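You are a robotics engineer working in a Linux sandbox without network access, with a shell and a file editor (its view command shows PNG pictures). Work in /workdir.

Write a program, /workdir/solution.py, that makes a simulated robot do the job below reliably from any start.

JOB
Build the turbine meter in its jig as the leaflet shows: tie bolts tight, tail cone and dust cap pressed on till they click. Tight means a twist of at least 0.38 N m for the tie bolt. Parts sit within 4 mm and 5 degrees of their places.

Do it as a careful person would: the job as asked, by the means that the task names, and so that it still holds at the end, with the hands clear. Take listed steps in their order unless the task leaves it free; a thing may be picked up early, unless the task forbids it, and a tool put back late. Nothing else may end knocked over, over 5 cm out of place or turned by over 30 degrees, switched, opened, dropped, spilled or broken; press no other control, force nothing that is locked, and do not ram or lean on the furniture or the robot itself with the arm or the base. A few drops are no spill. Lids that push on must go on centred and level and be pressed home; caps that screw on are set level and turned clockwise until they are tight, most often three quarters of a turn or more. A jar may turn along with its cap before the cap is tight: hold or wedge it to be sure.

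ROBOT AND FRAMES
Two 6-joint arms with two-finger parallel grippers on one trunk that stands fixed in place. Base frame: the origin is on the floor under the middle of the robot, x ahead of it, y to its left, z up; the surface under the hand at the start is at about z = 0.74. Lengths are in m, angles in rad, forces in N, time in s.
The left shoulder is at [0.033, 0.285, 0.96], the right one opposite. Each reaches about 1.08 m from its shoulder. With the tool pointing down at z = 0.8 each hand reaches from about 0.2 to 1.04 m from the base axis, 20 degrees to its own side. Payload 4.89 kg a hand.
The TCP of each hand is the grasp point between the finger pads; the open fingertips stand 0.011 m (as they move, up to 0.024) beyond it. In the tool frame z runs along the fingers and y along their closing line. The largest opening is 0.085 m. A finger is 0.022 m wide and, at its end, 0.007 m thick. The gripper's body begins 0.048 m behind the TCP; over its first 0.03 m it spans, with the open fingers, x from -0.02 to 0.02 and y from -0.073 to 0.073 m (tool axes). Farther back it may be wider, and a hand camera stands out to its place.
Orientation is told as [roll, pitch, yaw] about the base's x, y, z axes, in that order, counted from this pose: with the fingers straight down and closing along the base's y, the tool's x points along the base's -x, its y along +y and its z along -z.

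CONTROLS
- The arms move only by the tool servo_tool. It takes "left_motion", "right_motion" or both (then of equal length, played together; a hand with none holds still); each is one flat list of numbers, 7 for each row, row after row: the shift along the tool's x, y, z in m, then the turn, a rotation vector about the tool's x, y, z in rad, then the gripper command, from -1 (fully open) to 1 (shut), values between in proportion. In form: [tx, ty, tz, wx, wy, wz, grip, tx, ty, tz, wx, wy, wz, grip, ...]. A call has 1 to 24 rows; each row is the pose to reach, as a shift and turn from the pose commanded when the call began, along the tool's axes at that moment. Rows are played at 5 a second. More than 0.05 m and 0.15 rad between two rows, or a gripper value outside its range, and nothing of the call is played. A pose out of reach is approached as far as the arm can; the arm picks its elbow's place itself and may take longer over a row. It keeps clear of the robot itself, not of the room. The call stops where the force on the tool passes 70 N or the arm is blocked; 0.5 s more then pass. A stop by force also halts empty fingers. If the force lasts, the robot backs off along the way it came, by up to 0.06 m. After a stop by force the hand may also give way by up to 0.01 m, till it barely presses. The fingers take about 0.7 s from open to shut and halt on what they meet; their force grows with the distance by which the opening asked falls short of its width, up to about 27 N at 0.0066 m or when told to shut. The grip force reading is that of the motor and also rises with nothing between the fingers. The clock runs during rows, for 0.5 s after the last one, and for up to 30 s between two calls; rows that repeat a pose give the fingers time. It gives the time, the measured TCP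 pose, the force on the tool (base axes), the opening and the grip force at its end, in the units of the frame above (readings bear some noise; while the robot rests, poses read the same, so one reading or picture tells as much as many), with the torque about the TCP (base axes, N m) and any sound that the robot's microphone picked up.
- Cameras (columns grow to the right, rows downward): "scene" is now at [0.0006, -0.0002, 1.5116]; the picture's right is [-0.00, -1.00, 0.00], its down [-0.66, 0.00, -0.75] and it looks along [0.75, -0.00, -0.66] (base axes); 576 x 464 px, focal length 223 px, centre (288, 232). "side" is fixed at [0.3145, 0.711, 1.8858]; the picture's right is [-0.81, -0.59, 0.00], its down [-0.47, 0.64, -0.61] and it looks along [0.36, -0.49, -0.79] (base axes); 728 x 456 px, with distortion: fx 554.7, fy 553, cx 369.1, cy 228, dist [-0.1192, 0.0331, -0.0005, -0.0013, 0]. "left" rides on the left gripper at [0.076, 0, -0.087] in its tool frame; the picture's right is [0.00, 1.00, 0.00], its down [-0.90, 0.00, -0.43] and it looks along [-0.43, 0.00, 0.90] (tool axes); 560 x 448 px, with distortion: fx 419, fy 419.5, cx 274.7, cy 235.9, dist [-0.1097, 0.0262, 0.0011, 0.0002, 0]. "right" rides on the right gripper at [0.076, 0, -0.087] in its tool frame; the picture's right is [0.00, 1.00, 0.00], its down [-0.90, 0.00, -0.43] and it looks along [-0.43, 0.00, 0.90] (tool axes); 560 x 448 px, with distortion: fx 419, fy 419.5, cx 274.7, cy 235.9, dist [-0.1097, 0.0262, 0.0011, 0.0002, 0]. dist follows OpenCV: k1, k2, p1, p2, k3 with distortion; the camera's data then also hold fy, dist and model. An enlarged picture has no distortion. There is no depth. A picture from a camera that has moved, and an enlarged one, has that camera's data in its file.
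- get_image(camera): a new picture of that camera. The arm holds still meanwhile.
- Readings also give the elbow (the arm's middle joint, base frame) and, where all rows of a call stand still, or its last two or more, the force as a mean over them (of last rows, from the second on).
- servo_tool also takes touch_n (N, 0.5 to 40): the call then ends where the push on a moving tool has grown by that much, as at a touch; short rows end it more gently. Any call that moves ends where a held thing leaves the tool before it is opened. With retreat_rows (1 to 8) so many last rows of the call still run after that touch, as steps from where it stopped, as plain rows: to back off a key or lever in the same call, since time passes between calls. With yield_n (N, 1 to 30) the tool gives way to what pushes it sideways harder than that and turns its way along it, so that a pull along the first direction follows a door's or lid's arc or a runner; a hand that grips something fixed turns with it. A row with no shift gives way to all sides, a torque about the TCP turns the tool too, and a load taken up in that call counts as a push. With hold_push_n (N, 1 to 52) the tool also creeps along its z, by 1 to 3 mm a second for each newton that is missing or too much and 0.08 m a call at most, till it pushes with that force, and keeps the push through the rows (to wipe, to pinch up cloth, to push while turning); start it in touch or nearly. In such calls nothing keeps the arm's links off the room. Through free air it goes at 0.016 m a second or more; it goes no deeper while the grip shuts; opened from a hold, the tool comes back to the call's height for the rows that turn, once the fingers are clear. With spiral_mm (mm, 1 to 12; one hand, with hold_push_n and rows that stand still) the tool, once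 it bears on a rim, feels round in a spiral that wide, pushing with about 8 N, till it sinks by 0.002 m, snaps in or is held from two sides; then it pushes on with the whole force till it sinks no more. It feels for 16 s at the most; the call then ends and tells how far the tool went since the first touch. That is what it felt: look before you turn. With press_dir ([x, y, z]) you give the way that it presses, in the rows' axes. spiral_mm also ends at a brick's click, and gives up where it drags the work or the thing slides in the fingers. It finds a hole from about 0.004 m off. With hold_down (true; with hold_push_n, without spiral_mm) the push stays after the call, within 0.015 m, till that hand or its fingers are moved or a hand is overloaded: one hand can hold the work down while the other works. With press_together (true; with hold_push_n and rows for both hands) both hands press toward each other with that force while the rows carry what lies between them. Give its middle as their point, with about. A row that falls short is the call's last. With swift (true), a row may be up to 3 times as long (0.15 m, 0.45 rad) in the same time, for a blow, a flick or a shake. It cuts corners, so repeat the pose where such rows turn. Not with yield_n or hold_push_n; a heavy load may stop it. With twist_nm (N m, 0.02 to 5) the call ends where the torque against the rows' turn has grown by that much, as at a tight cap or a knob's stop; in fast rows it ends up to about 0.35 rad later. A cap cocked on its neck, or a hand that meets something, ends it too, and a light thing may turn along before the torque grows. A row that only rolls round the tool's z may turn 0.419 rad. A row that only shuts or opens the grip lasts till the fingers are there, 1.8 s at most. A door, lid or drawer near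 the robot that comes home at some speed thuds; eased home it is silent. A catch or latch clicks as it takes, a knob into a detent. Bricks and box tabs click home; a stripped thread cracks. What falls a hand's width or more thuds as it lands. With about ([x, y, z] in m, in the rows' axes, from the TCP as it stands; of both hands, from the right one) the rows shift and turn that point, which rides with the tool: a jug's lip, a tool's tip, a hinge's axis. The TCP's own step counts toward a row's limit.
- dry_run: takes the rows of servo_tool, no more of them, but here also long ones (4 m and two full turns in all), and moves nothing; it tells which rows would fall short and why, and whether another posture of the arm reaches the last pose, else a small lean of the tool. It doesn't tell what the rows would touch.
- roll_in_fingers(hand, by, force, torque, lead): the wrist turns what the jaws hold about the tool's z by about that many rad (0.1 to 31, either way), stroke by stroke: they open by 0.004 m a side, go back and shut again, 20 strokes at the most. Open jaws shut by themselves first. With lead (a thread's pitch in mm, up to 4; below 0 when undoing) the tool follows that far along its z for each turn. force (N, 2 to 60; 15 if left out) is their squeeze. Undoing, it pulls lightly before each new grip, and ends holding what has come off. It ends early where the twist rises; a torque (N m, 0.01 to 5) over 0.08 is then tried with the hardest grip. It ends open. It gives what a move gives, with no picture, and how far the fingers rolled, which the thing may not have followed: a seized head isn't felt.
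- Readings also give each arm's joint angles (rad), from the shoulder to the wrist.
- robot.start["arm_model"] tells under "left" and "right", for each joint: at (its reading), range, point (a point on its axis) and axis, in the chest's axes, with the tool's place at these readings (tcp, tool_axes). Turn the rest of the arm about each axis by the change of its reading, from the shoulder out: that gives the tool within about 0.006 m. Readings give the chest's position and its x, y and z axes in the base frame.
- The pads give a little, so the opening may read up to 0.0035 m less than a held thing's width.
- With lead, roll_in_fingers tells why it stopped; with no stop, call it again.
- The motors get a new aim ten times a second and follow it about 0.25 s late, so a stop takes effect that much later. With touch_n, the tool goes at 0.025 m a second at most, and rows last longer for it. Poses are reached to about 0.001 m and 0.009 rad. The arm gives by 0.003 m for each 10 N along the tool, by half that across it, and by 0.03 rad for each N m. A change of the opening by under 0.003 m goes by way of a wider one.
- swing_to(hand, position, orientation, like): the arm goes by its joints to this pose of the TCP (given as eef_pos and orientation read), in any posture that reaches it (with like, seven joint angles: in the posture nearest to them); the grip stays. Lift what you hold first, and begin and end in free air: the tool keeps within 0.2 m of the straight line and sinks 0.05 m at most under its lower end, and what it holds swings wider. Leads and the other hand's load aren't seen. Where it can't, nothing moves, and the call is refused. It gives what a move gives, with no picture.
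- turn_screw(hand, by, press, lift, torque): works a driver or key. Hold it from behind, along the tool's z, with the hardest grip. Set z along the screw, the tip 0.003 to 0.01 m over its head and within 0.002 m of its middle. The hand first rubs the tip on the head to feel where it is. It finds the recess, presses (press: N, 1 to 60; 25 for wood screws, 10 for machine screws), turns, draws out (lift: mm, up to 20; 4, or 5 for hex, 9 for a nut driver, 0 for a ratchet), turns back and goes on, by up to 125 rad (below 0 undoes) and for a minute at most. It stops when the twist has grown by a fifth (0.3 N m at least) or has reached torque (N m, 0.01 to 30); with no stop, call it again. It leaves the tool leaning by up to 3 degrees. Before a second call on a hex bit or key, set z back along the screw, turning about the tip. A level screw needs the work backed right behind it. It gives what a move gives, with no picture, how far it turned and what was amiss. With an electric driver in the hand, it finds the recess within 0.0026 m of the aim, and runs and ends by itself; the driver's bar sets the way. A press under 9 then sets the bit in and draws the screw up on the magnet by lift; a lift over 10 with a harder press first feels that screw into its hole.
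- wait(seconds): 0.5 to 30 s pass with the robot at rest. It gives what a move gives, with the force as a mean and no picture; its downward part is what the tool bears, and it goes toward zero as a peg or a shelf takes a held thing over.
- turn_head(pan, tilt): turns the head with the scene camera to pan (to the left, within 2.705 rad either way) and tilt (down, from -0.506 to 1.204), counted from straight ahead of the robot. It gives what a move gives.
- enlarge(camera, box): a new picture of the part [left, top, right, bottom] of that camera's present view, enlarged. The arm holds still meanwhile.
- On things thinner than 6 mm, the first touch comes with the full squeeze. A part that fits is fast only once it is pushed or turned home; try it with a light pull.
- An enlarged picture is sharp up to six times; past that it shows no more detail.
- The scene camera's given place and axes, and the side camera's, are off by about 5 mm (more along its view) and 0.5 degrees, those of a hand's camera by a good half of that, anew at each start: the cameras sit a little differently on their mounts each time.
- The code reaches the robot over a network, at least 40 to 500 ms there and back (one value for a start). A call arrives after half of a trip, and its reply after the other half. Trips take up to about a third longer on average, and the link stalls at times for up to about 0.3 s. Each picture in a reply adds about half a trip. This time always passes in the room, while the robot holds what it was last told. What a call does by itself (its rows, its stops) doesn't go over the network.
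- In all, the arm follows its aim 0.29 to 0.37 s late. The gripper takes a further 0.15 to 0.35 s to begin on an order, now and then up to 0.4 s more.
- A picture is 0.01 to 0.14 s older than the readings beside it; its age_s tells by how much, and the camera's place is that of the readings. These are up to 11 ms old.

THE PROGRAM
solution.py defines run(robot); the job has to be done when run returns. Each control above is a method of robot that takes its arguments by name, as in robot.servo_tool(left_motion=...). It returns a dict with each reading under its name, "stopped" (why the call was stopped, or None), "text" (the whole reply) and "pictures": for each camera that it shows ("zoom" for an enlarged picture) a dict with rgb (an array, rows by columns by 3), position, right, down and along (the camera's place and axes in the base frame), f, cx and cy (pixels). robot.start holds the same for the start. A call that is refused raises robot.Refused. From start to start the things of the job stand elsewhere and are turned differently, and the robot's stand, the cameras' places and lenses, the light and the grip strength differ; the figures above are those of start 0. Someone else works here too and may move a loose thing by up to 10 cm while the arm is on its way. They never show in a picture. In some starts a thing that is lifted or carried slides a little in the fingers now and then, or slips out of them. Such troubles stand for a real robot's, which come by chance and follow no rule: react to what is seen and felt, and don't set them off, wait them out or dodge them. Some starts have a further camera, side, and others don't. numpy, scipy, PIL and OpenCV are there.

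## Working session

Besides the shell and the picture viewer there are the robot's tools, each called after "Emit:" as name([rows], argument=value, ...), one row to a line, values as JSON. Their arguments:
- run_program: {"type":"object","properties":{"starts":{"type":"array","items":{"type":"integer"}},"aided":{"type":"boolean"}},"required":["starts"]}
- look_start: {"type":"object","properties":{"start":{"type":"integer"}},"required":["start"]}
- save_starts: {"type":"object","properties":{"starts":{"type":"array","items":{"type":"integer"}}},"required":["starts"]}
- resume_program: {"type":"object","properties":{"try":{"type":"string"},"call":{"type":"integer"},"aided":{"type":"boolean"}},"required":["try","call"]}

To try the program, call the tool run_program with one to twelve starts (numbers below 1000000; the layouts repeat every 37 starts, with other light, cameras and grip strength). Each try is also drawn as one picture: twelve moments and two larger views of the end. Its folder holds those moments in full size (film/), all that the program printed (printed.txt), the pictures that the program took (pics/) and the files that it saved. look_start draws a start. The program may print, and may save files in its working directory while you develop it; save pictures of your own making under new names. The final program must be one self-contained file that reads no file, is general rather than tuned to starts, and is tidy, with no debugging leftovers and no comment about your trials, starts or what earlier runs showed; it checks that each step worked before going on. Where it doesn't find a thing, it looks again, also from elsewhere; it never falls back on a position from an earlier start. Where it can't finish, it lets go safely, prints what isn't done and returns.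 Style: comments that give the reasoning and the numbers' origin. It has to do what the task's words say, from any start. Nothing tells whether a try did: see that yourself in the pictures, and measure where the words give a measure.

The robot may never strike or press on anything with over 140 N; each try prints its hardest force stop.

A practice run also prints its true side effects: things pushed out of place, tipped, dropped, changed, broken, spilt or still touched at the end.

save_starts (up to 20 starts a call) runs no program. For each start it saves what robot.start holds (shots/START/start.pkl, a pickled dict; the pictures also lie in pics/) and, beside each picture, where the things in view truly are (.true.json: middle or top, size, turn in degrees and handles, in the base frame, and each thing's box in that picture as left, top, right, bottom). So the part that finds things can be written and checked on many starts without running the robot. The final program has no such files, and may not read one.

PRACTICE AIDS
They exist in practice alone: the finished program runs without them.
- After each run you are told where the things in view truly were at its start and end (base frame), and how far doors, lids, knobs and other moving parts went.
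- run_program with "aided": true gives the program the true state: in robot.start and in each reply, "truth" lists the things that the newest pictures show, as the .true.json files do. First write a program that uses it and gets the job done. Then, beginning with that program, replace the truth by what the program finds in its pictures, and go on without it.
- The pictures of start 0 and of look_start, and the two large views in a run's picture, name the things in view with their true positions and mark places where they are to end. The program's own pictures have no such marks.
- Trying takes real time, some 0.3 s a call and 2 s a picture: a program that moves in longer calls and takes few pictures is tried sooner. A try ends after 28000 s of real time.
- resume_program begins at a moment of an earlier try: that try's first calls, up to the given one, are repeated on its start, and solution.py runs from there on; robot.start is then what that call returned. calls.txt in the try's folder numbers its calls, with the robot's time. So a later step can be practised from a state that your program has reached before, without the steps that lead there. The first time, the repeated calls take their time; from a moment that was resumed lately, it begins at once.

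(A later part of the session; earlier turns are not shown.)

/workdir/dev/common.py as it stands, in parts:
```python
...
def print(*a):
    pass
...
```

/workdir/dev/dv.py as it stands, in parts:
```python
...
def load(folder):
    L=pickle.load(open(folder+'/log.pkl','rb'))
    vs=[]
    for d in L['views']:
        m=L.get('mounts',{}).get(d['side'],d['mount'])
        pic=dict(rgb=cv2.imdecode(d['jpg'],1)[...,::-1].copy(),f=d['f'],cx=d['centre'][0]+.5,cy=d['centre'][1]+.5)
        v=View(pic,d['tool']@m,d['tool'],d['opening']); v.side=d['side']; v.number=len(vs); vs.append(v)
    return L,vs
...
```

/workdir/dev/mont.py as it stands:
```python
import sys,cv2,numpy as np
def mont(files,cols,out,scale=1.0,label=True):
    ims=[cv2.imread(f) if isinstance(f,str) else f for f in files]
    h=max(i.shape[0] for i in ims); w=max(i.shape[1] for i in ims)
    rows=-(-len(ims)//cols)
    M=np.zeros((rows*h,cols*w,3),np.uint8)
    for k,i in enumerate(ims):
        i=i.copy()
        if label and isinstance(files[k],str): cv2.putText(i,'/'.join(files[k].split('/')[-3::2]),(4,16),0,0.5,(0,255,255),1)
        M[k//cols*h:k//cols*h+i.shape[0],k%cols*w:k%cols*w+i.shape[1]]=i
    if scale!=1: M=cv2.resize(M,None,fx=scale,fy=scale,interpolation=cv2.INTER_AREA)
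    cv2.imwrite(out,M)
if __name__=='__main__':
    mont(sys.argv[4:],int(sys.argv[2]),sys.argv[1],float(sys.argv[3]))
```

View /workdir/runs/017_start0/film.png

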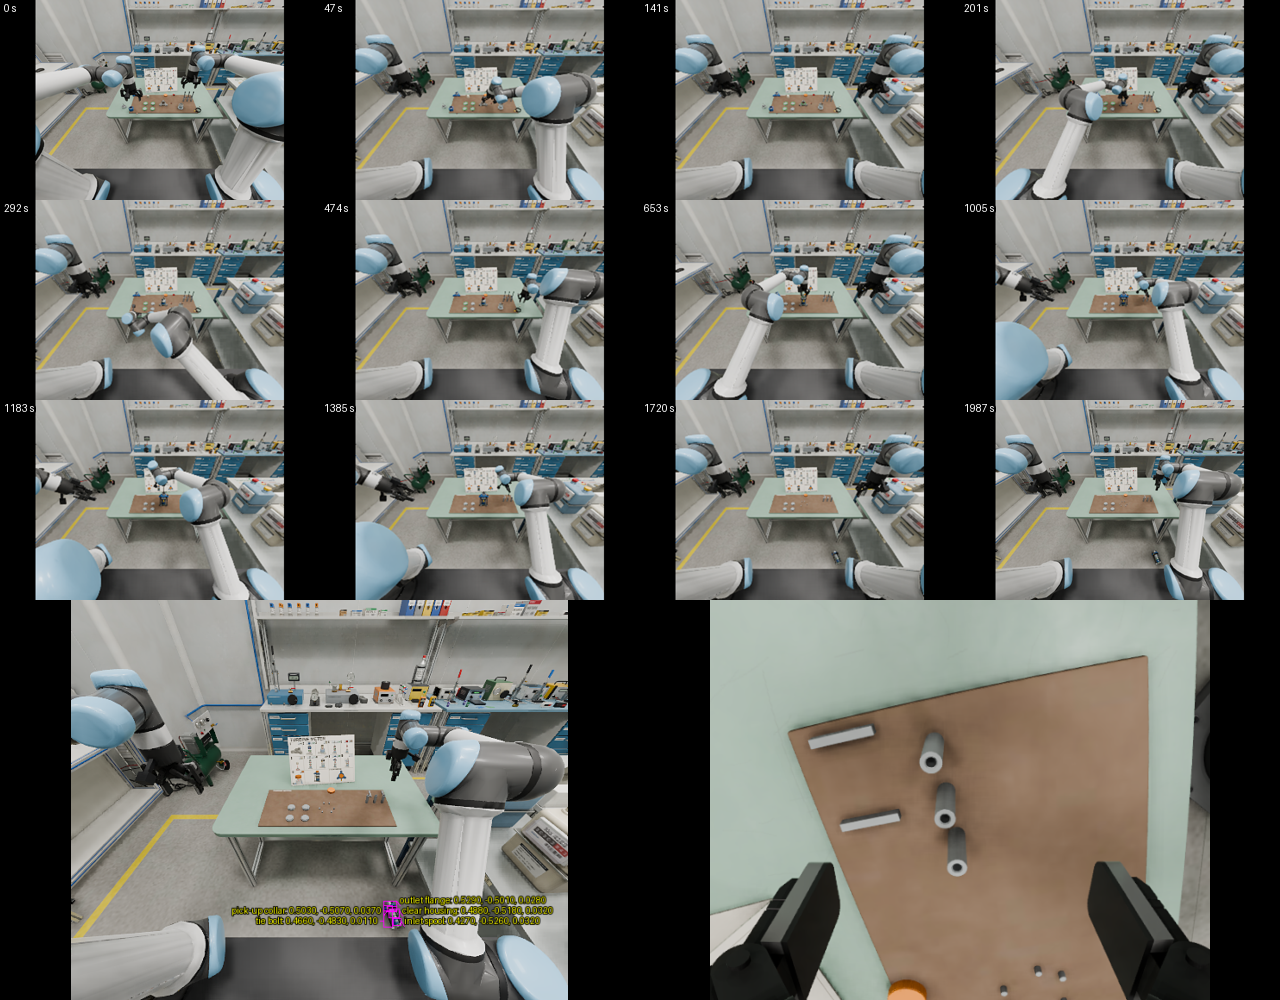

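```bash
cd /workdir && cat dev/dv.py | head -60; cat dev/ev.py; cat > dev/mv.py <<'EOF'
import pickle, sys, numpy as np
np.set_printoptions(suppress=True, precision=2, linewidth=200)
L = pickle.load(open(f"/workdir/runs/{sys.argv[1]}/log.pkl", "rb"))
a, b = float(sys.argv[2]), float(sys.argv[3])
B = np.linalg.inv(L["board"])
for m in L["moves"]:
    if a <= m["clock"] <= b:
        t = B @ m["tool"]
        extra = " | ".join(l.split("; the commanded")[0] for l in m["text"].split("\n") if l.strip() and not any(w in l for w in ("joints allow", "eef_pos", "orientation:", "elbow", "joint angles", "chest", "head pan", "clock", "grip_width", "grasp_force", "wrist_force", "_moment", "mean force")))
        print("%.1f %s %s F%s M%s o%.1f %s" % (m["clock"], m["side"][0], np.round(t[:3, 3] * 1000, 1), np.round(m["force"], 1), np.round(m["moment"], 2), m["opening"] * 1000, extra[:int(sys.argv[4]) if len(sys.argv) > 4 else 60]))
EOF
python3 dev/mv.py 017_start0 1472 1516 100
```

```text
import sys,pickle,time,glob,json,os; sys.path.insert(0,'/workdir/dev')
import sol; from sol import *
from mont import mont
np.set_printoptions(suppress=True,precision=2,linewidth=170)
def overlay(v,items,k=1,whole=True):
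    im=cv2.resize(v.rgb[...,::-1],None,fx=k,fy=k,interpolation=cv2.INTER_CUBIC).copy()
    for shape,T in items:
        P,uv,n=v.outline(shape,T,whole)
        if not len(P): continue
        d,ok=v.nearest_edges(uv,n,max(1.5,0.25e-3*v.scale(P.mean(0))))
        for u,o in zip((uv+0.5)*k-0.5,ok): cv2.circle(im,(int(round(u[0]*16)),int(round(u[1]*16))),14,(0,255,0) if o else (255,0,255),-1,cv2.LINE_AA,4)
    return im
def show(T): return '%s lean %.1f yaw %.1f'%(T[:3,3]*1000,lean_of(T)/DEG,yaw_of(T)/DEG)

def load(folder):
    L=pickle.load(open(folder+'/log.pkl','rb'))
    vs=[]
    for d in L['views']:
        m=L.get('mounts',{}).get(d['side'],d['mount'])
        pic=dict(rgb=cv2.imdecode(d['jpg'],1)[...,::-1].copy(),f=d['f'],cx=d['centre'][0]+.5,cy=d['centre'][1]+.5)
        v=View(pic,d['tool']@m,d['tool'],d['opening']); v.side=d['side']; v.number=len(vs); vs.append(v)
    return L,vs
def truth(start): 
    out={}
    for f in glob.glob('/workdir/shots/%d/pics/*.true.json'%(start%37)):
        for t in json.load(open(f))['things']: out[(t['name'],tuple(t['centre']))]=t
    return list(out.values())
from dv import *
def events(folder,numbers,out='/workdir/pics/m.png',cols=3,scale=0.8):
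    L,vs=load(folder); ims=[]
    for n in numbers:
        v=vs[n]; e=[e for e in L['events'] if e['view']==n]
        if e:
            e=e[-1]; v.camera=e.get('camera',v.camera); v.hands=e.get('hands',v.hands); v.screens=[Thing(getattr(sol,s),f) for s,f in e['screens']]
            im=overlay(v,[(getattr(sol,e['shape']),e['fit'])]) if e['shape'] else v.rgb[...,::-1].copy(); cv2.putText(im,e['line'][:60],(2,14),0,.5,(0,255,255))
        else: im=v.rgb[...,::-1].copy()
        ims.append(im)
    mont(ims,min(cols,len(ims)),out,scale)
if __name__=='__main__': events('/workdir/runs/'+sys.argv[1],[int(x) for x in sys.argv[2:]])
1473.2 r [ 43.2  -8.6 234.1] F[-0.1 -0.1 -0.1] M[0.03 0.04 0.  ] o6.0 stopped in row 6 (right hand): the force on the tool changed by as much as was asked
1476.7 r [ 36.3  -4.1 229.3] F[ 0.2 -1.2  0.1] M[-0.01 -0.07  0.01] o6.0 stopped in row 15 (right hand): the torque grew by the amount asked
1478.1 r [ 36.2  -3.9 229.3] F[0.2 0.2 3.1] M[0.05 0.01 0.11] o6.0 
1479.5 r [ 36.   -3.8 229.3] F[0.4 0.2 2.5] M[0.14 0.11 0.35] o6.4 
1480.9 r [ 35.4  -3.6 229.2] F[1.5 0.8 2.7] M[0.14 0.21 0.44] o6.4 
1482.3 r [ 35.5  -3.1 229.4] F[1.7 0.3 3.7] M[0.23 0.12 0.5 ] o6.4 
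1483.5 r [ 35.7  -3.9 229.2] F[0.4 2.3 1.3] M[ 0.09 -0.01  0.04] o5.8 
1485.3 r [ 36.2  -3.  250. ] F[  0.2   0.3 -11.2] M[-0.02 -0.11  0.03] o5.8 
1490.4 r [-16.5  30.2 264.5] F[  0.2   0.3 -10.6] M[-0.11 -0.15 -0.01] o5.8 
1495.2 r [-20.5  29.4 260.6] F[  0.1  -0.3 -10.7] M[-0.17 -0.11 -0.03] o5.8 
1501.1 r [-23.1  29.2 260.6] F[ -0.2   0.  -10.7] M[-0.21 -0.09 -0.04] o5.8 
1511.2 r [  40.3 -225.6  221.9] F[ 2.8  2.7 16. ] M[ 0.21 -0.31 -0.01] o5.8 
1513.2 r [  49.3 -276.1  165.6] F[ 2.9 -5.5 19.1] M[-0.01  0.05 -0.11] o5.8 
1515.1 l [-335.6  444.4  403.2] F[ 0.3  0.7 -0.1] M[-0.02  0.   -0.03] o85.3 
```

```bash
cd /workdir && cat > dev/stick.py <<'EOF'
import pickle, sys, numpy as np
np.set_printoptions(suppress=True, precision=2, linewidth=200)
for s in (0,1,2,3,4,7,9,11):
    L = pickle.load(open(f"/workdir/runs/017_start{s}/log.pkl", "rb"))
    B = np.linalg.inv(L["board"])
    times = [(float(l.split()[0]), l) for l in L["lines"] if l.split()[1] == "run"]
    M = L["moves"]
    print("start", s, len(times))
    for t, l in times:
        i = max(k for k, m in enumerate(M) if m["clock"] <= t + 0.51)
        j = next(k for k in range(i + 1, len(M)) if M[k]["side"] == M[i]["side"])
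        tight = float(l.split()[-1]) > 0
        if tight or M[j]["force"][2] < -2:
            print("  %.0f %s F%s M%s -> dz %.1f F%s M%s %s" % (t, l.split()[-1], M[i]["force"], M[i]["moment"], (M[j]["tool"] - M[i]["tool"])[2, 3] * 1000, M[j]["force"], M[j]["moment"], (M[j]["stopped"] or "")[:60]))
EOF
python3 dev/stick.py
```

```text
start 0 19
  1484 0.50 F[0.4 2.3 1.3] M[ 0.09 -0.01  0.04] -> dz 20.8 F[  0.2   0.3 -11.2] M[-0.02 -0.11  0.03] 
start 1 47
  1764 0.49 F[0.2 0.6 0.7] M[ 0.1  -0.04 -0.02] -> dz 18.4 F[-0.4  0.3 -0.2] M[ 0.01 -0.01 -0.01] 
  2375 0.54 F[ 1.4 -1.4  3.4] M[-0.07 -0.09  0.01] -> dz 19.5 F[ 0.8 -1.1 -9.6] M[-0.03  0.08  0.03] 
start 2 53
  1401 0.52 F[ 0.5 -0.6  0.7] M[-0.09 -0.11  0.01] -> dz 24.4 F[-1.   0.  -0.5] M[ 0.03 -0.01 -0.01] 
  1802 0.50 F[0.3 0.3 3.5] M[ 0.03 -0.02  0.04] -> dz 24.3 F[-0.8  0.5 -0.3] M[ 0.    0.01 -0.01] 
  1997 0.00 F[-0.9  0.1  5.8] M[-0.03  0.06  0.  ] -> dz 23.3 F[-0.4  0.5 -2.2] M[-0.02  0.   -0.01] 
  2132 0.52 F[-0.4  2.6  4. ] M[0.27 0.02 0.03] -> dz 22.8 F[ 0.  -0.1 -0.5] M[0.01 0.02 0.01] 
  2155 0.59 F[-1.4  3.5  1.1] M[0.29 0.08 0.03] -> dz 22.6 F[ 0.   0.1 -0.5] M[0.01 0.01 0.01] 
  2178 0.57 F[-1.3 -1.   0.4] M[-0.12  0.14 -0.02] -> dz 20.9 F[-0.9 -0.7 -0.2] M[ 0.   -0.03 -0.01] 
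  2198 0.51 F[-0.1 -0.2  2.9] M[0.07 0.03 0.08] -> dz 21.3 F[0.2 0.3 0.5] M[0.   0.   0.03] 
start 3 20
  1316 0.51 F[ 2.1 -1.   4.7] M[-0.16 -0.15 -0.01] -> dz 22.7 F[ 0.4 -0.2  0. ] M[ 0.   -0.01  0.02] 
  1626 0.47 F[-1.3 -3.4  5.9] M[-0.16  0.    0.09] -> dz 20.2 F[ -0.9   0.4 -10.5] M[ 0.22 -0.01  0.01] 
start 4 63
  1362 0.50 F[0.3 0.2 3.1] M[ 0.05 -0.08  0.05] -> dz 22.6 F[ 1.3  0.8 -0.9] M[ 0.    0.   -0.01] 
  1864 0.51 F[0.2 1.7 4.8] M[ 0.14 -0.09 -0.01] -> dz 22.6 F[-0.3  0.1 -0.2] M[-0.02  0.01 -0.01] 
  2271 0.59 F[3.3 0.4 2.8] M[ 0.08 -0.21  0.04] -> dz 23.0 F[ 0.5 -1.1 -0.6] M[ 0.    0.03 -0.01] 
  2296 0.57 F[-0.9  1.9  0.2] M[0.12 0.07 0.02] -> dz 23.4 F[ 0.1  0.5 -0.6] M[ 0.   -0.04 -0.01] 
  2313 0.55 F[-1.1  0.7  0.1] M[-0.03  0.03  0.04] -> dz 23.0 F[ 0.4  0.  -1.2] M[ 0.03 -0.01  0.02] 
  2333 0.67 F[0.1 1.6 3.7] M[ 0.01 -0.09  0.04] -> dz 21.8 F[-0.4  0.1 -0.9] M[0.01 0.04 0.  ] 
start 7 34
  1547 0.42 F[ 2.1 -0.5  2.5] M[-0.04 -0.11  0.05] -> dz 24.1 F[-1.1  0.1  0.1] M[-0.03  0.02  0.01] 
  1943 0.34 F[ 1.5 -1.   3.4] M[-0.11 -0.11  0.03] -> dz 24.1 F[-0.4  0.3 -0.5] M[-0.04  0.01  0.03] 
  1968 0.49 F[ 0.6 -0.7  2.9] M[-0.02  0.02  0.03] -> dz 20.3 F[ 0.4 -1.2 -9.6] M[-0.11 -0.06  0.07] 
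start 9 22
  1456 0.59 F[-1.9  1.6  4.9] M[0.1  0.13 0.06] -> dz 23.4 F[-0.5  0.5  0.3] M[-0.01 -0.01  0.  ] 
start 11 39
  1623 0.54 F[ 0.2 -2.   3.6] M[-0.2  -0.04  0.  ] -> dz 24.3 F[-0.4 -0.5 -0.7] M[ 0.03 -0.02  0.  ] 
  2019 0.52 F[-2.   0.3  1.7] M[0.13 0.   0.01] -> dz 23.6 F[-0.2 -0.9 -0.8] M[-0.01  0.02  0.  ] 
  2515 0.49 F[0.5 0.8 0.7] M[ 0.08 -0.07  0.01] -> dz 20.3 F[-0.5  0.  -0.1] M[ 0.04 -0.02 -0.01] 
```

```bash
cd /workdir && cat src/d_hand.py
```

```text
# --------------------------------------------------------------------------
# The arms
# --------------------------------------------------------------------------

OPEN = 85 * MM
# The hand camera as drawn: it looks 25.5 degrees inward from beside the fingers.
CAMERA_MOUNT = pose((0.076, 0, -0.087), turn([0, -25.47 * DEG, 0]) @ about_z(np.pi / 2))


def tip_reach(opening):
    """How far the fingertips stand beyond the TCP: they swing on links of 55 mm."""
    return np.sqrt((55 * MM) ** 2 - (opening / 2 - 6.5 * MM) ** 2) - 30.7 * MM


def finger_boxes(opening):
    """Pad, finger and linkage of either side as boxes (low and high corner) in the tool's frame."""
    boxes = []
    for half_width, inner, outer, back, front in ((11, 0, 7, 38, 0), (7.5, 7, 14, 38, 6),
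                                                  (18, 0, 33, 100, 38)):
        for side in (-1, 1):
            corners = np.array([(-half_width, inner, -back), (half_width, outer, -front)]) * MM
            corners = (corners + [0, opening / 2, tip_reach(opening)]) * [1, side, 1]
            boxes.append((corners.min(0), corners.max(0)))
    return boxes


# Palm, wrist, camera with its bracket, and the box opposite it, as seen by the other hand.
BODY_BOXES = np.array([[(-20, -45, -100), (20, 45, -48)], [(-45, -45, -300), (45, 45, -100)],
                       [(38, -16, -126), (100, 16, -81)], [(-56, -19, -121), (-35, 19, -83)]]) * MM


@functools.cache
def hand_boxes(opening):
    return np.concatenate([finger_boxes(opening), BODY_BOXES])


def clearance(tool, opening, cloud, least=0.012):
    """The least distance between the hand and a cloud of points, if under least."""
    x, y, z = tool[:3, :3].T @ (cloud - tool[:3, 3]).T
    for low, high in hand_boxes(opening):
        near = np.flatnonzero(z < high[2] + least)
        near = near[(y[near] > low[1] - least) & (y[near] < high[1] + least)]
        local = np.c_[x[near], y[near], z[near]]
        gaps = np.maximum(np.maximum(low - local, local - high), 0)
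        least = np.sqrt((gaps * gaps).sum(1).min(initial=least ** 2))
    return least


def tool_axes(yaw, pitch=0.0):
    """Fingers down, turned by yaw, then tipped by pitch away from the camera's side."""
    return about_z(yaw) @ turn([0, -pitch, 0]) @ TOOL_DOWN


class Arm:
    # From robot.start["arm_model"]: upper arm plus forearm, the wrist's offsets to the side
    # and ahead, and from the wrist to the TCP.
    LENGTH, SIDEWAYS, AHEAD, HAND = 0.817, 0.134, 0.100, 0.242
    SPARE = 6 * MM  # keeps the elbow bent by 0.24 rad
    ROLL = 2.8  # the last joint turns 3.05 rad either way
    TILT = 63 * DEG  # any flatter, and the wrist would come down to the bench

    def __init__(self, robot, side):
        self.robot, self.side = robot, side
        self.inward = 1 if side == "right" else -1
        self.shoulder = np.array([0.06, -0.42 * self.inward, 0.96])
        # Parked, the hand is over the gap between the robot and the bench.
        self.park = pose((0.45, -0.40 * self.inward, 1.15), TOOL_DOWN)
        self.mount, self.lens = CAMERA_MOUNT, robot.start["pictures"][side]
        self.reply = robot.start
        self.aim = self.tool  # the pose last commanded, which rows are counted from
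        self.asked = OPEN
        self.clicks = 0  # how many the microphone has picked up

    def read(self, name):
        return np.array(self.reply[f"{self.side}_{name}"])

    @property
    def tool(self):
        axes = Rotation.from_euler("xyz", self.read("orientation")).as_matrix()
        return pose(self.read("eef_pos"), axes @ TOOL_DOWN)

    @property
    def opening(self):
        return float(self.read("grip_width"))

    @property
    def force(self):
        return self.read("wrist_force")

    def holds(self, width):
        """Whether the fingers are shut on something this wide. The pads give by up to 3.5 mm."""
        return self.asked == 0 and -4.5 * MM < self.opening - width < 1.5 * MM

    # ---- reach

    def heading(self, point):
        return np.arctan2(*(point - self.shoulder)[1::-1])

    def posture(self, tool):
        """The reach that is left at this pose, and the last joint's angle."""
        wrist = tool[:3, 3] - self.HAND * tool[:3, 2] - self.shoulder
        distance = np.hypot(*wrist[:2])
        if distance < 0.27:  # the hand would meet its own shoulder
            return -1.0, 0.0
        heading = np.arctan2(wrist[1], wrist[0]) - self.inward * np.arcsin(self.SIDEWAYS / distance)
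        across = np.array([-np.sin(heading), np.cos(heading), 0])
        x, y, z = tool[:3, 2]
        ahead = unit([-z * across[1], z * across[0], x * across[1] - y * across[0]])  # z cross across
        joint = wrist - self.AHEAD * ahead - self.inward * self.SIDEWAYS * across
        roll = np.arctan2(-tool[:3, 1] @ ahead, -tool[:3, 0] @ ahead)
        return min(self.LENGTH - self.SPARE - np.linalg.norm(joint), (distance - 0.27) / 4), roll

    def strain(self, tool, lift):
        """What it costs to work at this pose and to come and go by lift; infinite if out of reach."""
        (spare, roll), (spare_above, _) = self.posture(tool), self.posture(shifted(tool, lift))
        spare = min(spare, spare_above)
        if spare < 0 or abs(roll) > self.ROLL or -tool[2, 2] < np.cos(self.TILT):
            return np.inf
        return (roll / 3) ** 2 + (1 - min(spare / 0.025, 1)) ** 2

    def leaned(self, tool, pivot=None, most=50 * DEG):
        """The pose, with the fingers tipped outward about pivot just as far as reach demands."""
        pivot = tool[:3, 3] if pivot is None else pivot
        axis = about_z(self.heading(pivot)) @ [0, -1, 0]
        for angle in np.arange(0, most, 1 * DEG):
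            trial = nudged(tool, np.r_[0, 0, 0, angle * axis], pivot)
            if self.posture(trial)[0] >= 0:
                return trial
        return None

    # ---- moving

    def line(self, start, goal, step, angle):
        """Poses from start to goal. The wrist turns the way that its range allows."""
        ends = []
        for tool in (start, goal):
            upright = tool[:3, :3] @ TOOL_DOWN
            yaw, middle = yaw_of(upright), self.heading(tool[:3, 3]) + self.posture(tool)[1]
            ends.append(np.r_[tool[:3, 3], turn_vector(swing(UP, upright[:, 2]))[:2],
                              middle + wrap(yaw - middle)])
        change = ends[1] - ends[0]
        count = 1 + int(max(np.linalg.norm(change[:3]) / step, np.linalg.norm(change[3:]) / angle))
        return [pose(x[:3], turn([*x[3:5], 0]) @ tool_axes(x[5]))
                for x in np.linspace(*ends, count + 1)[1:]]

    def play(self, poses, opening=None, **options):
        """Runs through the poses. Gives why the robot stopped, or None."""
        self.asked = self.asked if opening is None else float(np.clip(opening, 0, OPEN))
        for first in range(0, len(poses), 24):
            chunk, rows = poses[first:first + 24], []
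            for tool in chunk:
                step = inverse(self.aim) @ tool
                rows += [*step[:3, 3], *turn_vector(step), 1 - 2 * self.asked / OPEN]
            self.take(self.robot.servo_tool(**{self.side + "_motion": [float(x) for x in rows]},
                                            **options), chunk[-1])
            if self.reply["stopped"]:
                return self.reply["stopped"]
        return None

    def take(self, reply, goal=None):
        """Notes a reply. The robot resets its commanded pose wherever it falls short."""
        self.reply = reply
        self.clicks += any(line.startswith("heard") and ("snap" in line or "click" in line)
                           for line in reply["text"].splitlines())
        miss = np.eye(4) if goal is None else inverse(goal) @ self.tool
        # Play in the joints accounts for up to 3 mm and 0.015 rad.
        arrived = np.linalg.norm(miss[:3, 3]) < 3.5 * MM and np.linalg.norm(turn_vector(miss)) < 0.02
        self.aim = goal if goal is not None and arrived and not reply["stopped"] else self.tool

    def move(self, goal, opening=None, step=0.03, angle=0.12, **options):
        """Goes straight to goal; the repeated row lets the arm come to rest."""
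        return self.play(self.line(self.aim, goal, step, angle) + [goal], opening, **options)

    def steer(self, goal, point=(0, 0, 0), **options):
        """Like move, but counted from where this point of the hand truly is.

        A turn of under 0.008 rad is the wrist's play, and would only swing to the other side.
        """
        true = self.tool
        axes = (self.aim if angle_between(self.aim, true) < 0.008 else true)[:3, :3]
        self.aim = pose(carry(true, point) - axes @ point, axes)
        return self.move(goal, **options)

    def press(self, poses, force, **options):
        """Like play, while the tool presses straight down with this force."""
        down = [float(x) for x in -self.aim[2, :3]]
        return self.play(poses, hold_push_n=force, press_dir=down, **options)

    def grip(self, opening):
        self.play([self.aim], opening)

    def rest(self, seconds=0.5):
        self.take(self.robot.wait(seconds=seconds), self.aim)

    # ---- looking

    def viewing(self, point, axes, distance):
        """The pose with these axes from which the camera looks straight at point."""
        return pose(point - axes @ carry(CAMERA_MOUNT, [0, 0, distance]), axes)

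    def look(self, point=None, size=None, box=(0, 0, 560, 448)):
        """An enlarged picture: of box, or of a patch of this size around point."""
        if point is not None:
            lens = self.lens
            local = carry(inverse(self.tool @ self.mount), point)
            local[2] = max(local[2], 0.05)
            pixel = cv2.projectPoints(local, np.zeros(3), np.zeros(3), np.eye(3),
                                      np.array(lens["dist"], float))[0].ravel()
            whole = np.array(lens["rgb"].shape[1::-1])
            # Six times is the most that adds detail.
            half = whole / 2 * np.clip(size * lens["f"] / local[2] / whole[1], 1 / 6, 1)
            middle = np.clip(pixel * lens["f"] + [lens["cx"], lens["cy"]], half, whole - half)
            box = (*(middle - half), *(middle + half))
        picture = self.robot.enlarge(camera=self.side, box=[float(x) for x in box])
        picture = picture["pictures"]["zoom"]
        # The TCP's reading has the truer place. The picture's own axes are a second
        # reading of the orientation, so the two are averaged.
        tool = self.tool
        second = (given_camera(picture) @ inverse(CAMERA_MOUNT))[:3, :3]
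        tool = pose(tool[:3, 3], turn(turn_vector(second @ tool[:3, :3].T) / 2) @ tool[:3, :3])
        return View(picture, tool @ self.mount, tool, self.opening)
```

```bash
cd /workdir && sed -n '224,330p' /tmp/n2.txt | cut -c1-140
```

```text
 2134 stroke right -454.50 126.00
 2137 head bolt [0.26 -0.09 -0.05] (42.4 -1.3 136.5 l0.0 y0)
 2147 set [0.00 -0.13 -0.32]
 2151 pull -493.28 0.30 6.10 [0.40 2.50 2.60] [-0.33 0.70 -3.35]
 2152 pull -496.28 0.59 6.70 [-0.20 2.20 3.20] [-0.82 0.98 -3.38]
 2154 ease -492.28 0.16 5.90
 2155 ease -488.28 0.00 5.90
 2155 run IN True 33.78 [0.09 0.27 -3.91] [-1.40 3.50 1.10] 0.59
 2157 stroke right -422.00 186.00
 2160 head bolt [-0.14 -0.22 -0.27] (-21.8 36.5 136.5 l0.0 y0)
 2170 set [0.57 -0.54 0.29]
 2174 pull -462.44 0.28 5.90 [0.50 0.40 2.10] [-0.67 -0.13 -1.21]
 2176 pull -465.44 0.57 6.20 [1.00 0.10 3.40] [-1.42 -0.65 -1.42]
 2177 ease -461.44 0.22 6.10
 2178 ease -457.44 0.03 6.10
 2178 run out True 35.44 [0.10 0.13 -2.16] [-1.30 -1.00 0.40] 0.57
 2180 stroke right -67.00 186.00
 2183 head bolt [0.09 0.03 -0.31] (-22.2 -38.1 136.3 l0.0 y0)
 2193 set [-0.04 0.17 -0.05]
 2196 pull -90.93 0.31 6.10 [-1.10 -0.80 3.10] [-0.37 -0.17 -2.34]
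 2197 pull -93.93 0.51 6.70 [-3.10 0.20 3.10] [-1.01 -0.29 -2.43]
 2198 ease -89.93 0.08 6.40
 2198 run IN True 22.93 [-0.25 0.17 -2.39] [-0.10 -0.20 2.90] 0.51
 2210 hold hex key 0.65 [0.31 -0.62 0.13] [0.34 -0.90 0.04] #190
 2216 aim [0.21 -0.35 0.38] None
 2226 push 6 [-0.29 -0.35 0.28] [-0.80 -1.10 3.20] 
 2230 check hex key 0.85 [0.40 -0.89 -0.03] 0.09 -0.13 #192
 2230 STEP fit the dust cap
 2230 plan dust cap right 59.80 [0.04 -0.11] (948.0 -193.3 772.6 l8.0 y-0) (835.0 -96.8 921.6 l8.0 y15)
 2236 locate dust cap 0.91 (949.0 -193.3 748.2 l0.0 y-0) 0.00 #193
 2242 down [0.55 0.35 0.70] None
 2244 grip 45.40 [-0.20 -0.60 0.70] 36.70
 2249 hold dust cap 0.84 [-0.93 -0.04 0.35] [0.14 0.02 -0.52] #194
 2252 aim [0.60 0.32 6.29] stopped in row 3 (right hand): the force on the tool changed by as much as was asked; the commanded pose now lies
 2254 push 6 [0.61 0.39 20.29] [1.20 -0.50 0.80] stopped in row 5 (right hand): the force on the tool changed by as much as was asked
 2257 hold dust cap 0.87 [-0.05 0.03 0.10] [0.03 0.34 -0.11] #195
 2260 aim [0.06 0.44 6.19] stopped in row 3 (right hand): the force on the tool changed by as much as was asked; the commanded pose now lies
 2262 push 6 [0.46 0.34 19.99] [-0.20 0.00 1.90] stopped in row 5 (right hand): the force on the tool changed by as much as was asked
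 2279 spiral 19.79 [-2.80 -0.50 6.90] the right tool went since the first touch: [0.0016, 0.0014, -0.0002]
 2282 hold dust cap 0.77 [-0.53 -0.19 0.96] [-0.01 -0.59 0.00] #196
 2289 aim [0.08 0.89 3.31] None
 2290 push 6 [-0.71 0.61 17.10] [0.40 0.20 3.40] stopped in row 5 (right hand): the force on the tool changed by as much as was asked
 2308 spiral 16.60 [-3.10 0.60 7.80] the right tool went since the first touch: [0.0016, 0.0011, -0.0004]
 2310 hold dust cap 0.80 [-0.76 -0.28 -1.67] [1.06 1.28 -4.22] #197
 2315 aim [-0.05 -0.57 5.39] stopped in row 3 (right hand): the force on the tool changed by as much as was asked; the commanded pose now li
 2317 push 6 [0.05 -0.37 19.29] [-0.20 0.20 2.40] stopped in row 4 (right hand): the force on the tool changed by as much as was asked
 2334 spiral 18.79 [-3.10 0.90 8.50] the right tool went since the first touch: [0.0015, 0.0011, -0.0003]
 2337 hold dust cap 0.80 [0.53 0.14 0.10] [0.33 1.21 -1.46] #198
 2341 aim [0.17 0.23 5.28] stopped in row 3 (right hand): the force on the tool changed by as much as was asked; the commanded pose now lies
 2342 push 6 [0.76 0.38 19.38] [0.30 0.90 1.30] stopped in row 5 (right hand): the force on the tool changed by as much as was asked
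 2360 spiral 19.00 [-0.30 2.80 9.40] the right tool went since the first touch: [0.0014, -0.002, 0.0001]
 2363 hold dust cap 0.78 [-0.45 0.84 0.75] [0.43 0.19 -1.95] #199
 2368 aim [0.01 0.15 4.74] None
 2369 push 6 [-0.12 0.21 18.96] [0.20 1.00 1.20] stopped in row 5 (right hand): the force on the tool changed by as much as was asked
 2387 spiral 18.45 [-2.90 0.30 7.10] the right tool went since the first touch: [0.0011, 0.0013, -0.0006]
 2388 TROUBLE the dust cap doesn't go home
 2414 examine dust cap 0.77 (869.6 -209.6 747.8 l0.8 y-0) (869.9 -210.5 748.2 l0.0 y0) #200
 2414 examine2 dust cap #201
 2414 plan dust cap right 59.80 [0.08 -0.09] (869.9 -209.5 772.1 l0.8 y-0) (835.5 -96.7 921.5 l0.0 y15)
 2425 locate dust cap 0.90 (869.7 -209.8 747.8 l0.6 y-0) 0.00 #202
 2430 down [-0.00 -0.34 -0.47] None
 2432 grip 45.00 [0.10 -0.90 0.00] 36.60
 2437 hold dust cap 0.91 [-0.71 0.03 0.29] [0.00 -0.41 -0.00] #203
 2441 aim [-0.18 -0.33 6.12] stopped in row 3 (right hand): the force on the tool changed by as much as was asked; the commanded pose now li
 2442 push 6 [0.48 -0.27 20.22] [0.60 0.40 1.90] stopped in row 4 (right hand): the force on the tool changed by as much as was asked
 2445 hold dust cap 0.91 [-0.21 0.00 0.26] [0.03 0.19 0.00] #204
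 2448 aim [-0.02 -0.19 5.97] stopped in row 3 (right hand): the force on the tool changed by as much as was asked; the commanded pose now li
 2450 push 6 [-0.07 -0.18 19.97] [1.00 0.20 1.40] stopped in row 4 (right hand): the force on the tool changed by as much as was asked
 2467 spiral 19.77 [2.50 1.30 7.60] the right tool went since the first touch: [-0.0003, -0.0028, 0.0001]
 2470 hold dust cap 0.86 [0.03 -0.00 0.12] [-0.06 0.30 -0.00] #205
 2474 aim [0.26 0.19 5.65] stopped in row 3 (right hand): the force on the tool changed by as much as was asked; the commanded pose now lies
 2475 push 6 [0.56 -0.01 19.75] [0.00 0.80 1.80] stopped in row 5 (right hand): the force on the tool changed by as much as was asked
 2493 spiral 19.35 [-1.40 -2.30 6.30] the right tool went since the first touch: [-0.0007, 0.0014, -0.0002]
 2496 hold dust cap 0.93 [-0.52 0.02 -0.26] [0.01 0.75 -0.00] #206
 2499 aim [-0.03 -0.09 5.52] None
 2501 push 6 [0.94 -0.05 19.62] [-1.40 -0.90 0.70] stopped in row 5 (right hand): the force on the tool changed by as much as was asked
 2518 spiral 19.52 [-1.00 -1.80 7.70] the right tool went since the first touch: [-0.0003, 0.002, -0.0001]
 2521 hold dust cap 0.89 [0.82 -0.01 -0.19] [0.32 1.18 -0.25] #207
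 2524 aim [-0.01 0.62 6.12] stopped in row 3 (right hand): the force on the tool changed by as much as was asked; the commanded pose now lie
 2526 push 6 [-0.01 0.62 20.12] [0.30 0.00 0.70] stopped in row 5 (right hand): the force on the tool changed by as much as was asked
 2543 spiral 19.93 [1.70 1.80 6.60] the right tool went since the first touch: [-0.0003, -0.0025, 0.0]
 2546 hold dust cap 0.85 [0.16 0.67 -0.12] [-0.12 0.66 0.14] #208
 2550 aim [-0.05 -0.26 6.46] stopped in row 3 (right hand): the force on the tool changed by as much as was asked; the commanded pose now li
 2551 push 6 [0.05 0.04 20.16] [0.20 -0.70 1.70] stopped in row 4 (right hand): the force on the tool changed by as much as was asked
 2569 spiral 19.76 [0.10 -1.30 7.40] the right tool went since the first touch: [-0.0002, 0.0014, -0.0003]
 2570 TROUBLE the dust cap doesn't go home
 2596 examine dust cap 0.65 (868.9 -210.6 748.0 l2.4 y-0) (869.9 -210.5 748.2 l0.0 y0) #209
 2596 examine2 dust cap #210
 2611 examine dust cap 0.67 (868.5 -210.9 748.3 l1.4 y-93) (868.9 -210.6 748.0 l2.4 y-0) #211
 2611 examine2 dust cap #212
 2624 examine dust cap 0.73 (868.3 -210.6 747.9 l1.6 y87) (868.5 -210.9 748.3 l1.4 y-93) #213
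 2624 examine2 dust cap #214
 2624 plan dust cap right 59.80 [0.08 0.12] (868.9 -210.9 772.1 l1.6 y12) (835.5 -96.7 921.5 l0.0 y15)
 2633 locate dust cap 0.87 (868.9 -210.5 747.9 l0.4 y87) 0.20 #215
 2633 TROUBLE the dust cap is not where it was seen
 2643 examine dust cap 0.66 (868.5 -210.8 747.9 l0.9 y-0) (868.3 -210.6 747.9 l1.6 y87) #216
 2643 examine2 dust cap #217
 2656 examine dust cap 0.58 (868.6 -210.7 748.2 l0.7 y0) (868.5 -210.8 747.9 l0.9 y-0) #218
 2656 examine2 dust cap #219
 2671 examine dust cap 0.63 (868.8 -210.7 747.7 l1.0 y-0) (868.6 -210.7 748.2 l0.7 y0) #220
 2671 examine2 dust cap #221
 2671 plan dust cap right 59.80 [0.08 -0.10] (868.8 -210.5 772.2 l0.9 y-0) (835.5 -96.7 921.5 l0.0 y15)
 2680 locate dust cap 0.88 (868.9 -210.7 747.9 l0.5 y0) 0.00 #222
 2686 down [-0.14 1.00 -0.69] None
 2688 grip 45.30 [-0.30 -0.20 -0.30] 36.70
 2693 hold dust cap 0.95 [-0.31 0.05 -0.06] [-0.62 -0.19 -0.01] #223
 2696 aim [-1.09 -0.27 6.29] stopped in row 3 (right hand): the force on the tool changed by as much as was asked; the commanded pose now li
```

```bash
cd /workdir && cat src/g_hands.py
```

```text
# --------------------------------------------------------------------------
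# Picking and placing
# --------------------------------------------------------------------------

# Where to aim after each miss: twice as measured, then round that by what the pictures may err.
PROBES = np.array([(0, 0, 0), (0, 0, 0), (1, 0, 0), (-1, 0, 0), (0, 1, 0), (0, -1, 0)]) * 0.7 * MM


class Hands(Planner):
    @property
    def clicks(self):
        return sum(arm.clicks for arm in self.arms)

    def approach(self, part, goal, stances):
        """Plans a grasp and hovers before it, till a look from there bears the plan out."""
        for _ in range(4):
            grasp, before = self.plan(part, goal, stances), part.frame
            if grasp is None:
                raise Awkward(f"no grasp suits the {part.name}")
            note("plan", part.name, grasp.arm.side, grasp.opening / MM, grasp.arm.posture(part.frame @ grasp.hold), part.frame @ grasp.hold, grasp.seat @ grasp.hold)
            hover = part.frame @ shifted(grasp.hold, way_to(part, grasp.hold) * HOVER)
            self.travel(grasp.arm, hover, grasp.opening)
            if not self.locate(grasp.arm, part):
                raise Trouble(f"the {part.name} is not where it was seen")
            if apart(before, part.frame) < 3 * MM and angle_between(before, part.frame) < 4 * DEG:
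                return grasp
        part.frame = None
        raise Trouble(f"the looks at the {part.name} don't agree")

    def pick(self, part, goal, stances=None):
        """Grips the part and lifts it. Gives the Grasp as it came out."""
        part.haunts = [part.frame] * part.propped
        grasp = self.approach(part, goal, stances)
        arm, hold, way, frame = grasp.arm, grasp.hold, way_to(part, grasp.hold), part.frame
        part.frame, part.propped, part.haunts = None, False, [frame]

        def back(distance):
            return frame @ shifted(hold, way * distance)

        # The pause just short of the part takes out the arm's play. Should the part have been
        # moved meanwhile, the fingers stop on it at 5 N.
        tips = (0, 0, tip_reach(part.width))
        stopped = arm.steer(back(part.zone[1] - part.tips + 6 * MM), tips, step=0.005, touch_n=5)
        for _ in range(3):
            stopped = stopped or arm.steer(back(0), tips, step=0.003, touch_n=5)
            miss = np.linalg.norm(carry(arm.tool, tips) - carry(back(0), tips))
            if miss < 1.2 * MM:
                break
        note("down", (inverse(frame) @ arm.tool - hold)[:3, 3] / MM, arm.reply["stopped"])
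        if miss < 2.5 * MM:
            arm.grip(0)
        note("grip", arm.opening / MM, arm.force, arm.read("grasp_force"))
        if not arm.holds(part.width):
            arm.grip(grasp.opening)
            arm.move(back(HOVER))
            raise Trouble(f"the fingers didn't get the {part.name}")
        hold = inverse(frame) @ arm.tool
        centring = (part.shape.middle - hold[:3, 3]) @ hold[:3, 1]  # done by the closing fingers
        arm.move(shifted(arm.aim, UP * HOVER), step=0.01)
        self.mind(arm, part)
        return grasp._replace(hold=hold @ pose((0, centring, 0)))

    def mind(self, arm, part):
        if not arm.holds(part.width) or "left the tool" in (arm.reply["stopped"] or ""):
            raise Trouble(f"the {part.name} slipped out of the fingers")

    def measure_hold(self, arm, part, hold, mark):
        """How the part sits in the fingers now; None if the pictures don't tell."""
        shape = part.shape
        middle = part.middle(arm.tool @ inverse(hold))
        view = arm.look(middle, 2 * shape.span + shape.height * (1 + hold[2, 2] / 2) + 0.02)
        guess = view.tool @ inverse(hold)
        if shape in RODS:
            side = self.side_view(arm, middle, 0.135, mark)
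            match, frame = fit_held_rod(self.marked(view, mark, 2 * MM), side, part, guess)
            note("hold2", part.name, view=side, shape=shape, fit=frame)
        else:
            match, frame = fit_held(view, shape, guess)
        note("hold", part.name, match, view.tool[:3, :3].T @ (frame[:3, 3] - guess[:3, 3]) / MM, view.tool[:3, :3].T @ turn_vector(frame @ inverse(guess)) / DEG, view=view, shape=shape, fit=frame)
        return inverse(unspun(shape, frame, guess)) @ view.tool if match > PRESENT else None

    def bring(self, grasp, part, goal):
        """Carries the part to just over the goal, and measures it there. Gives the true Grasp."""
        arm, hold, _, seat = grasp
        height = goal.entry + ABOVE
        for _ in range(4):
            over, load = shifted(seat, rising(seat) * height) @ hold, carry(inverse(hold), part.shape.cloud)
            self.travel(arm, over, below=max(0.025, -(load @ np.c_[arm.aim[2, :3], over[2, :3]]).min()))
            part.haunts = [seat, part.haunts[-1]]
            self.mind(arm, part)
            true = self.measure_hold(arm, part, hold, goal.mark)
            if true is None:
                height += 15 * MM  # for another background
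            elif np.linalg.norm((true - hold)[:3, 3]) < 5 * MM and angle_between(true, hold) < 3 * DEG:
                return grasp._replace(hold=true, seat=seat)
            else:
                hold, seat = true, self.best_seat(arm, part, true, goal)[1]
                if seat is None:
                    break
        raise Awkward(f"the {part.name} sits badly in the fingers")

    def aim(self, grasp, goal):
        """Steers the part's foot to 3 mm over where it enters, and to within 0.5 mm of the axis."""
        arm, hold, _, seat = grasp
        foot = inverse(hold)[:3, 3]
        for height in np.array([8, 3, 3, 3]) * MM:
            spot = shifted(seat, rising(seat) * (goal.entry + height))
            if arm.steer(spot @ hold, foot, step=0.004, touch_n=8):
                break
            error = carry(arm.tool, foot) - spot[:3, 3]
            if height < 5 * MM and np.hypot(*error[:2]) < 0.5 * MM:
                break
        note("aim", (carry(arm.tool, foot) - spot[:3, 3]) / MM, arm.reply["stopped"])

    def sink(self, grasp, part, goal, feel):
        """Lowers the part till it bears, and says whether it went home.

        feel: if it stays on a rim, it is to feel round for its way in.
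        """
        arm, hold, _, seat = grasp
        clicks = self.clicks

        def height():
            return (arm.tool @ inverse(hold) - seat)[2, 3]

        def push(depth, step, force):
            stopped = arm.move(shifted(seat, -rising(seat) * depth) @ hold, step=step, touch_n=force)
            note("push", force, (arm.tool @ inverse(hold) - seat)[:3, 3] / MM, arm.force, brief(arm.reply))
            self.mind(arm, part)
            return stopped

        # 2.5 mm too far makes about 4 N, as the arm gives.
        stopped = push(2.5 * MM, max(1.5 * MM, goal.entry / 40), 6)
        if part.shape is BOLT and goal.mark.shape is not SLEEVE:
            # It must come to rest on its thread; beside it, it would sink on by 7 mm.
            return (stopped or push(5.5 * MM, 1 * MM, 3)) and -4 * MM < height() < 5 * MM
        snaps = part.shape in SNAPS and goal.slack == EXACT
        for spiral in (False, True)[:1 + (feel and part.shape not in RODS)]:
            if spiral and height() > goal.drop + 1.5 * MM and self.clicks == clicks:
                arm.press([arm.aim] * 2, 8, spiral_mm=3)
                note("spiral", height() / MM, arm.force, brief(arm.reply))
                self.mind(arm, part)
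            for force in (20, 35) * snaps:
                if self.clicks == clicks and height() < 6 * MM:
                    push(force * 0.6 * MM, 1 * MM, force)
        return self.clicks > clicks if snaps else height() < goal.drop + 1.5 * MM

    def put(self, grasp, part, goal):
        """Puts the held part on the goal, and measures where it has come to rest."""
        for attempt, aside in enumerate(PROBES):
            grasp = self.bring(grasp, part, goal)
            grasp = grasp._replace(hold=shifted(grasp.hold, aside))
            arm, hold, _, seat = grasp
            self.aim(grasp, goal)
            self.mind(arm, part)
            if self.sink(grasp, part, goal, feel=attempt > 0):
                break
            rise = goal.entry + ABOVE - (arm.tool @ inverse(hold) - seat)[2, 3]
            arm.move(shifted(arm.aim, rising(seat) * rise), step=0.005)
        else:
            raise Awkward(f"the {part.name} doesn't go home")
        arm.move(shifted(arm.tool, UP * 0.5 * MM))
        arm.grip(part.width + 8 * MM)
        arm.move(shifted(arm.aim, self.way_off(seat, hold)), step=0.012)
        self.check(arm, part, seat, goal.slack)

    def check(self, arm, part, seat, slack):
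        """Enters the part's pose if a picture shows it on the seat."""
        shape = part.shape
        view = self.close_view(arm, part, seat, 0.015)
        ray = unit(part.middle(seat) - view.eye)
        normal = UP if ray[2] < -0.5 else ray
        frame = view.slide(shape, seat, 0.7 * slack, grain=0.3 * MM, normal=normal)[1]
        # A rod's outline says little about its distance.
        match, free = refine([view], shape, frame, [(0.5 if shape in RODS else 2) * MM] * 3 + [0.1] * 3)
        note("check", part.name, match, (part.middle(free) - part.middle(seat)) / MM, np.linalg.norm(np.cross(free[:3, 2], seat[:3, 2])) / DEG, turn_vector(free @ inverse(seat))[2] / DEG, view=view, shape=shape, fit=free)
        if match > (PRESENT if shape in RODS else MATCHED) and part.sits([seat], slack, free):
            # Knowing the height and the lean makes the place the more exact.
            part.frame = refine([view], shape, frame, (2 * MM, 2 * MM, *STANDING[2:]))[1]
            part.propped = True

    # ---- mishaps

    def deliver(self, part, seats, host, drop=0.0, slack=EXACT):
        """Gets the part onto one of the seats, wherever it is or falls on the way."""
        clicks, awkward = self.clicks, False
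        for _ in range(12):
            try:
                self.empty_hands(part)
                self.find(part)
                if part.sits(seats, slack) and (part.shape not in SNAPS or self.clicks > clicks):
                    return
                goal = self.spare_goal(part) if awkward else self.goal(part, seats, host, drop, slack)
                awkward = False
                self.put(self.pick(part, goal), part, goal)
            except Trouble as trouble:
                print(trouble)
                note("TROUBLE", trouble)
                awkward = isinstance(trouble, Awkward) and part.frame is not None
        raise Stuck(f"the {part.name} doesn't get to its place")

    def spare_goal(self, part):
        """A place where the part can be stood up, or else laid better, to be taken afresh."""
        spots = self.free_spots(part)
        if part.shape in RODS:
            places = [(turns(sleeve.frame), [sleeve], 6 * MM) for sleeve in self.sleeves
                      if all(apart(sleeve.frame, each.frame) > 5 * MM for each in self.things(*self.sleeves))]
        else:
            places = [(turns(spot), [], ROUGH) for spot in spots]
        if lean_of(part.frame) > 45 * DEG:
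            places += [(part.laid(spot, self.nearest(spot).heading(spot) + np.pi), [], ROUGH)
                       for spot in np.array(spots)[:, :3, 3]]
        for seats, host, slack in places:
            goal = self.goal(part, seats, host, 5 * MM, slack)
            if self.plan(part, goal):
                return goal
        raise Stuck(f"the {part.name} lies where no hand can take it")

    def empty_hands(self, part):
        """Opens a shut hand, and first sets down what it still holds."""
        for arm in self.arms:
            if arm.asked == 0:
                arm.rest()
                if arm.opening > 2 * MM:
                    part.haunts = [self.set_down(arm, part)]
                elif all(apart(arm.tool, pose(part.middle(each))) > 0.04 for each in part.haunts):
                    # The arm stopped as the part left it, so that may lie right below.
                    part.haunts = [pose((*arm.tool[:2, 3], self.board[2, 3]))]
                self.park(arm)
                arm.grip(OPEN)

    def set_down(self, arm, part):
        """Lowers the hand's load, just as it is held, onto a free spot. Gives that spot."""
        high = UP * (part.shape.height + 0.02)
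        spot = min(self.free_spots(part),
                   key=lambda each: arm.strain(pose(each[:3, 3], arm.aim[:3, :3]), high) == np.inf)
        over = pose(spot[:3, 3] + high, arm.aim[:3, :3])
        self.travel(arm, over, below=part.shape.height)
        arm.move(shifted(over, -UP * headroom(inverse(self.board) @ over, arm.opening)),
                 step=0.003, touch_n=4)
        arm.grip(arm.opening + 14 * MM)
        arm.move(shifted(arm.aim, UP * HOVER), step=0.012)
        return spot
```

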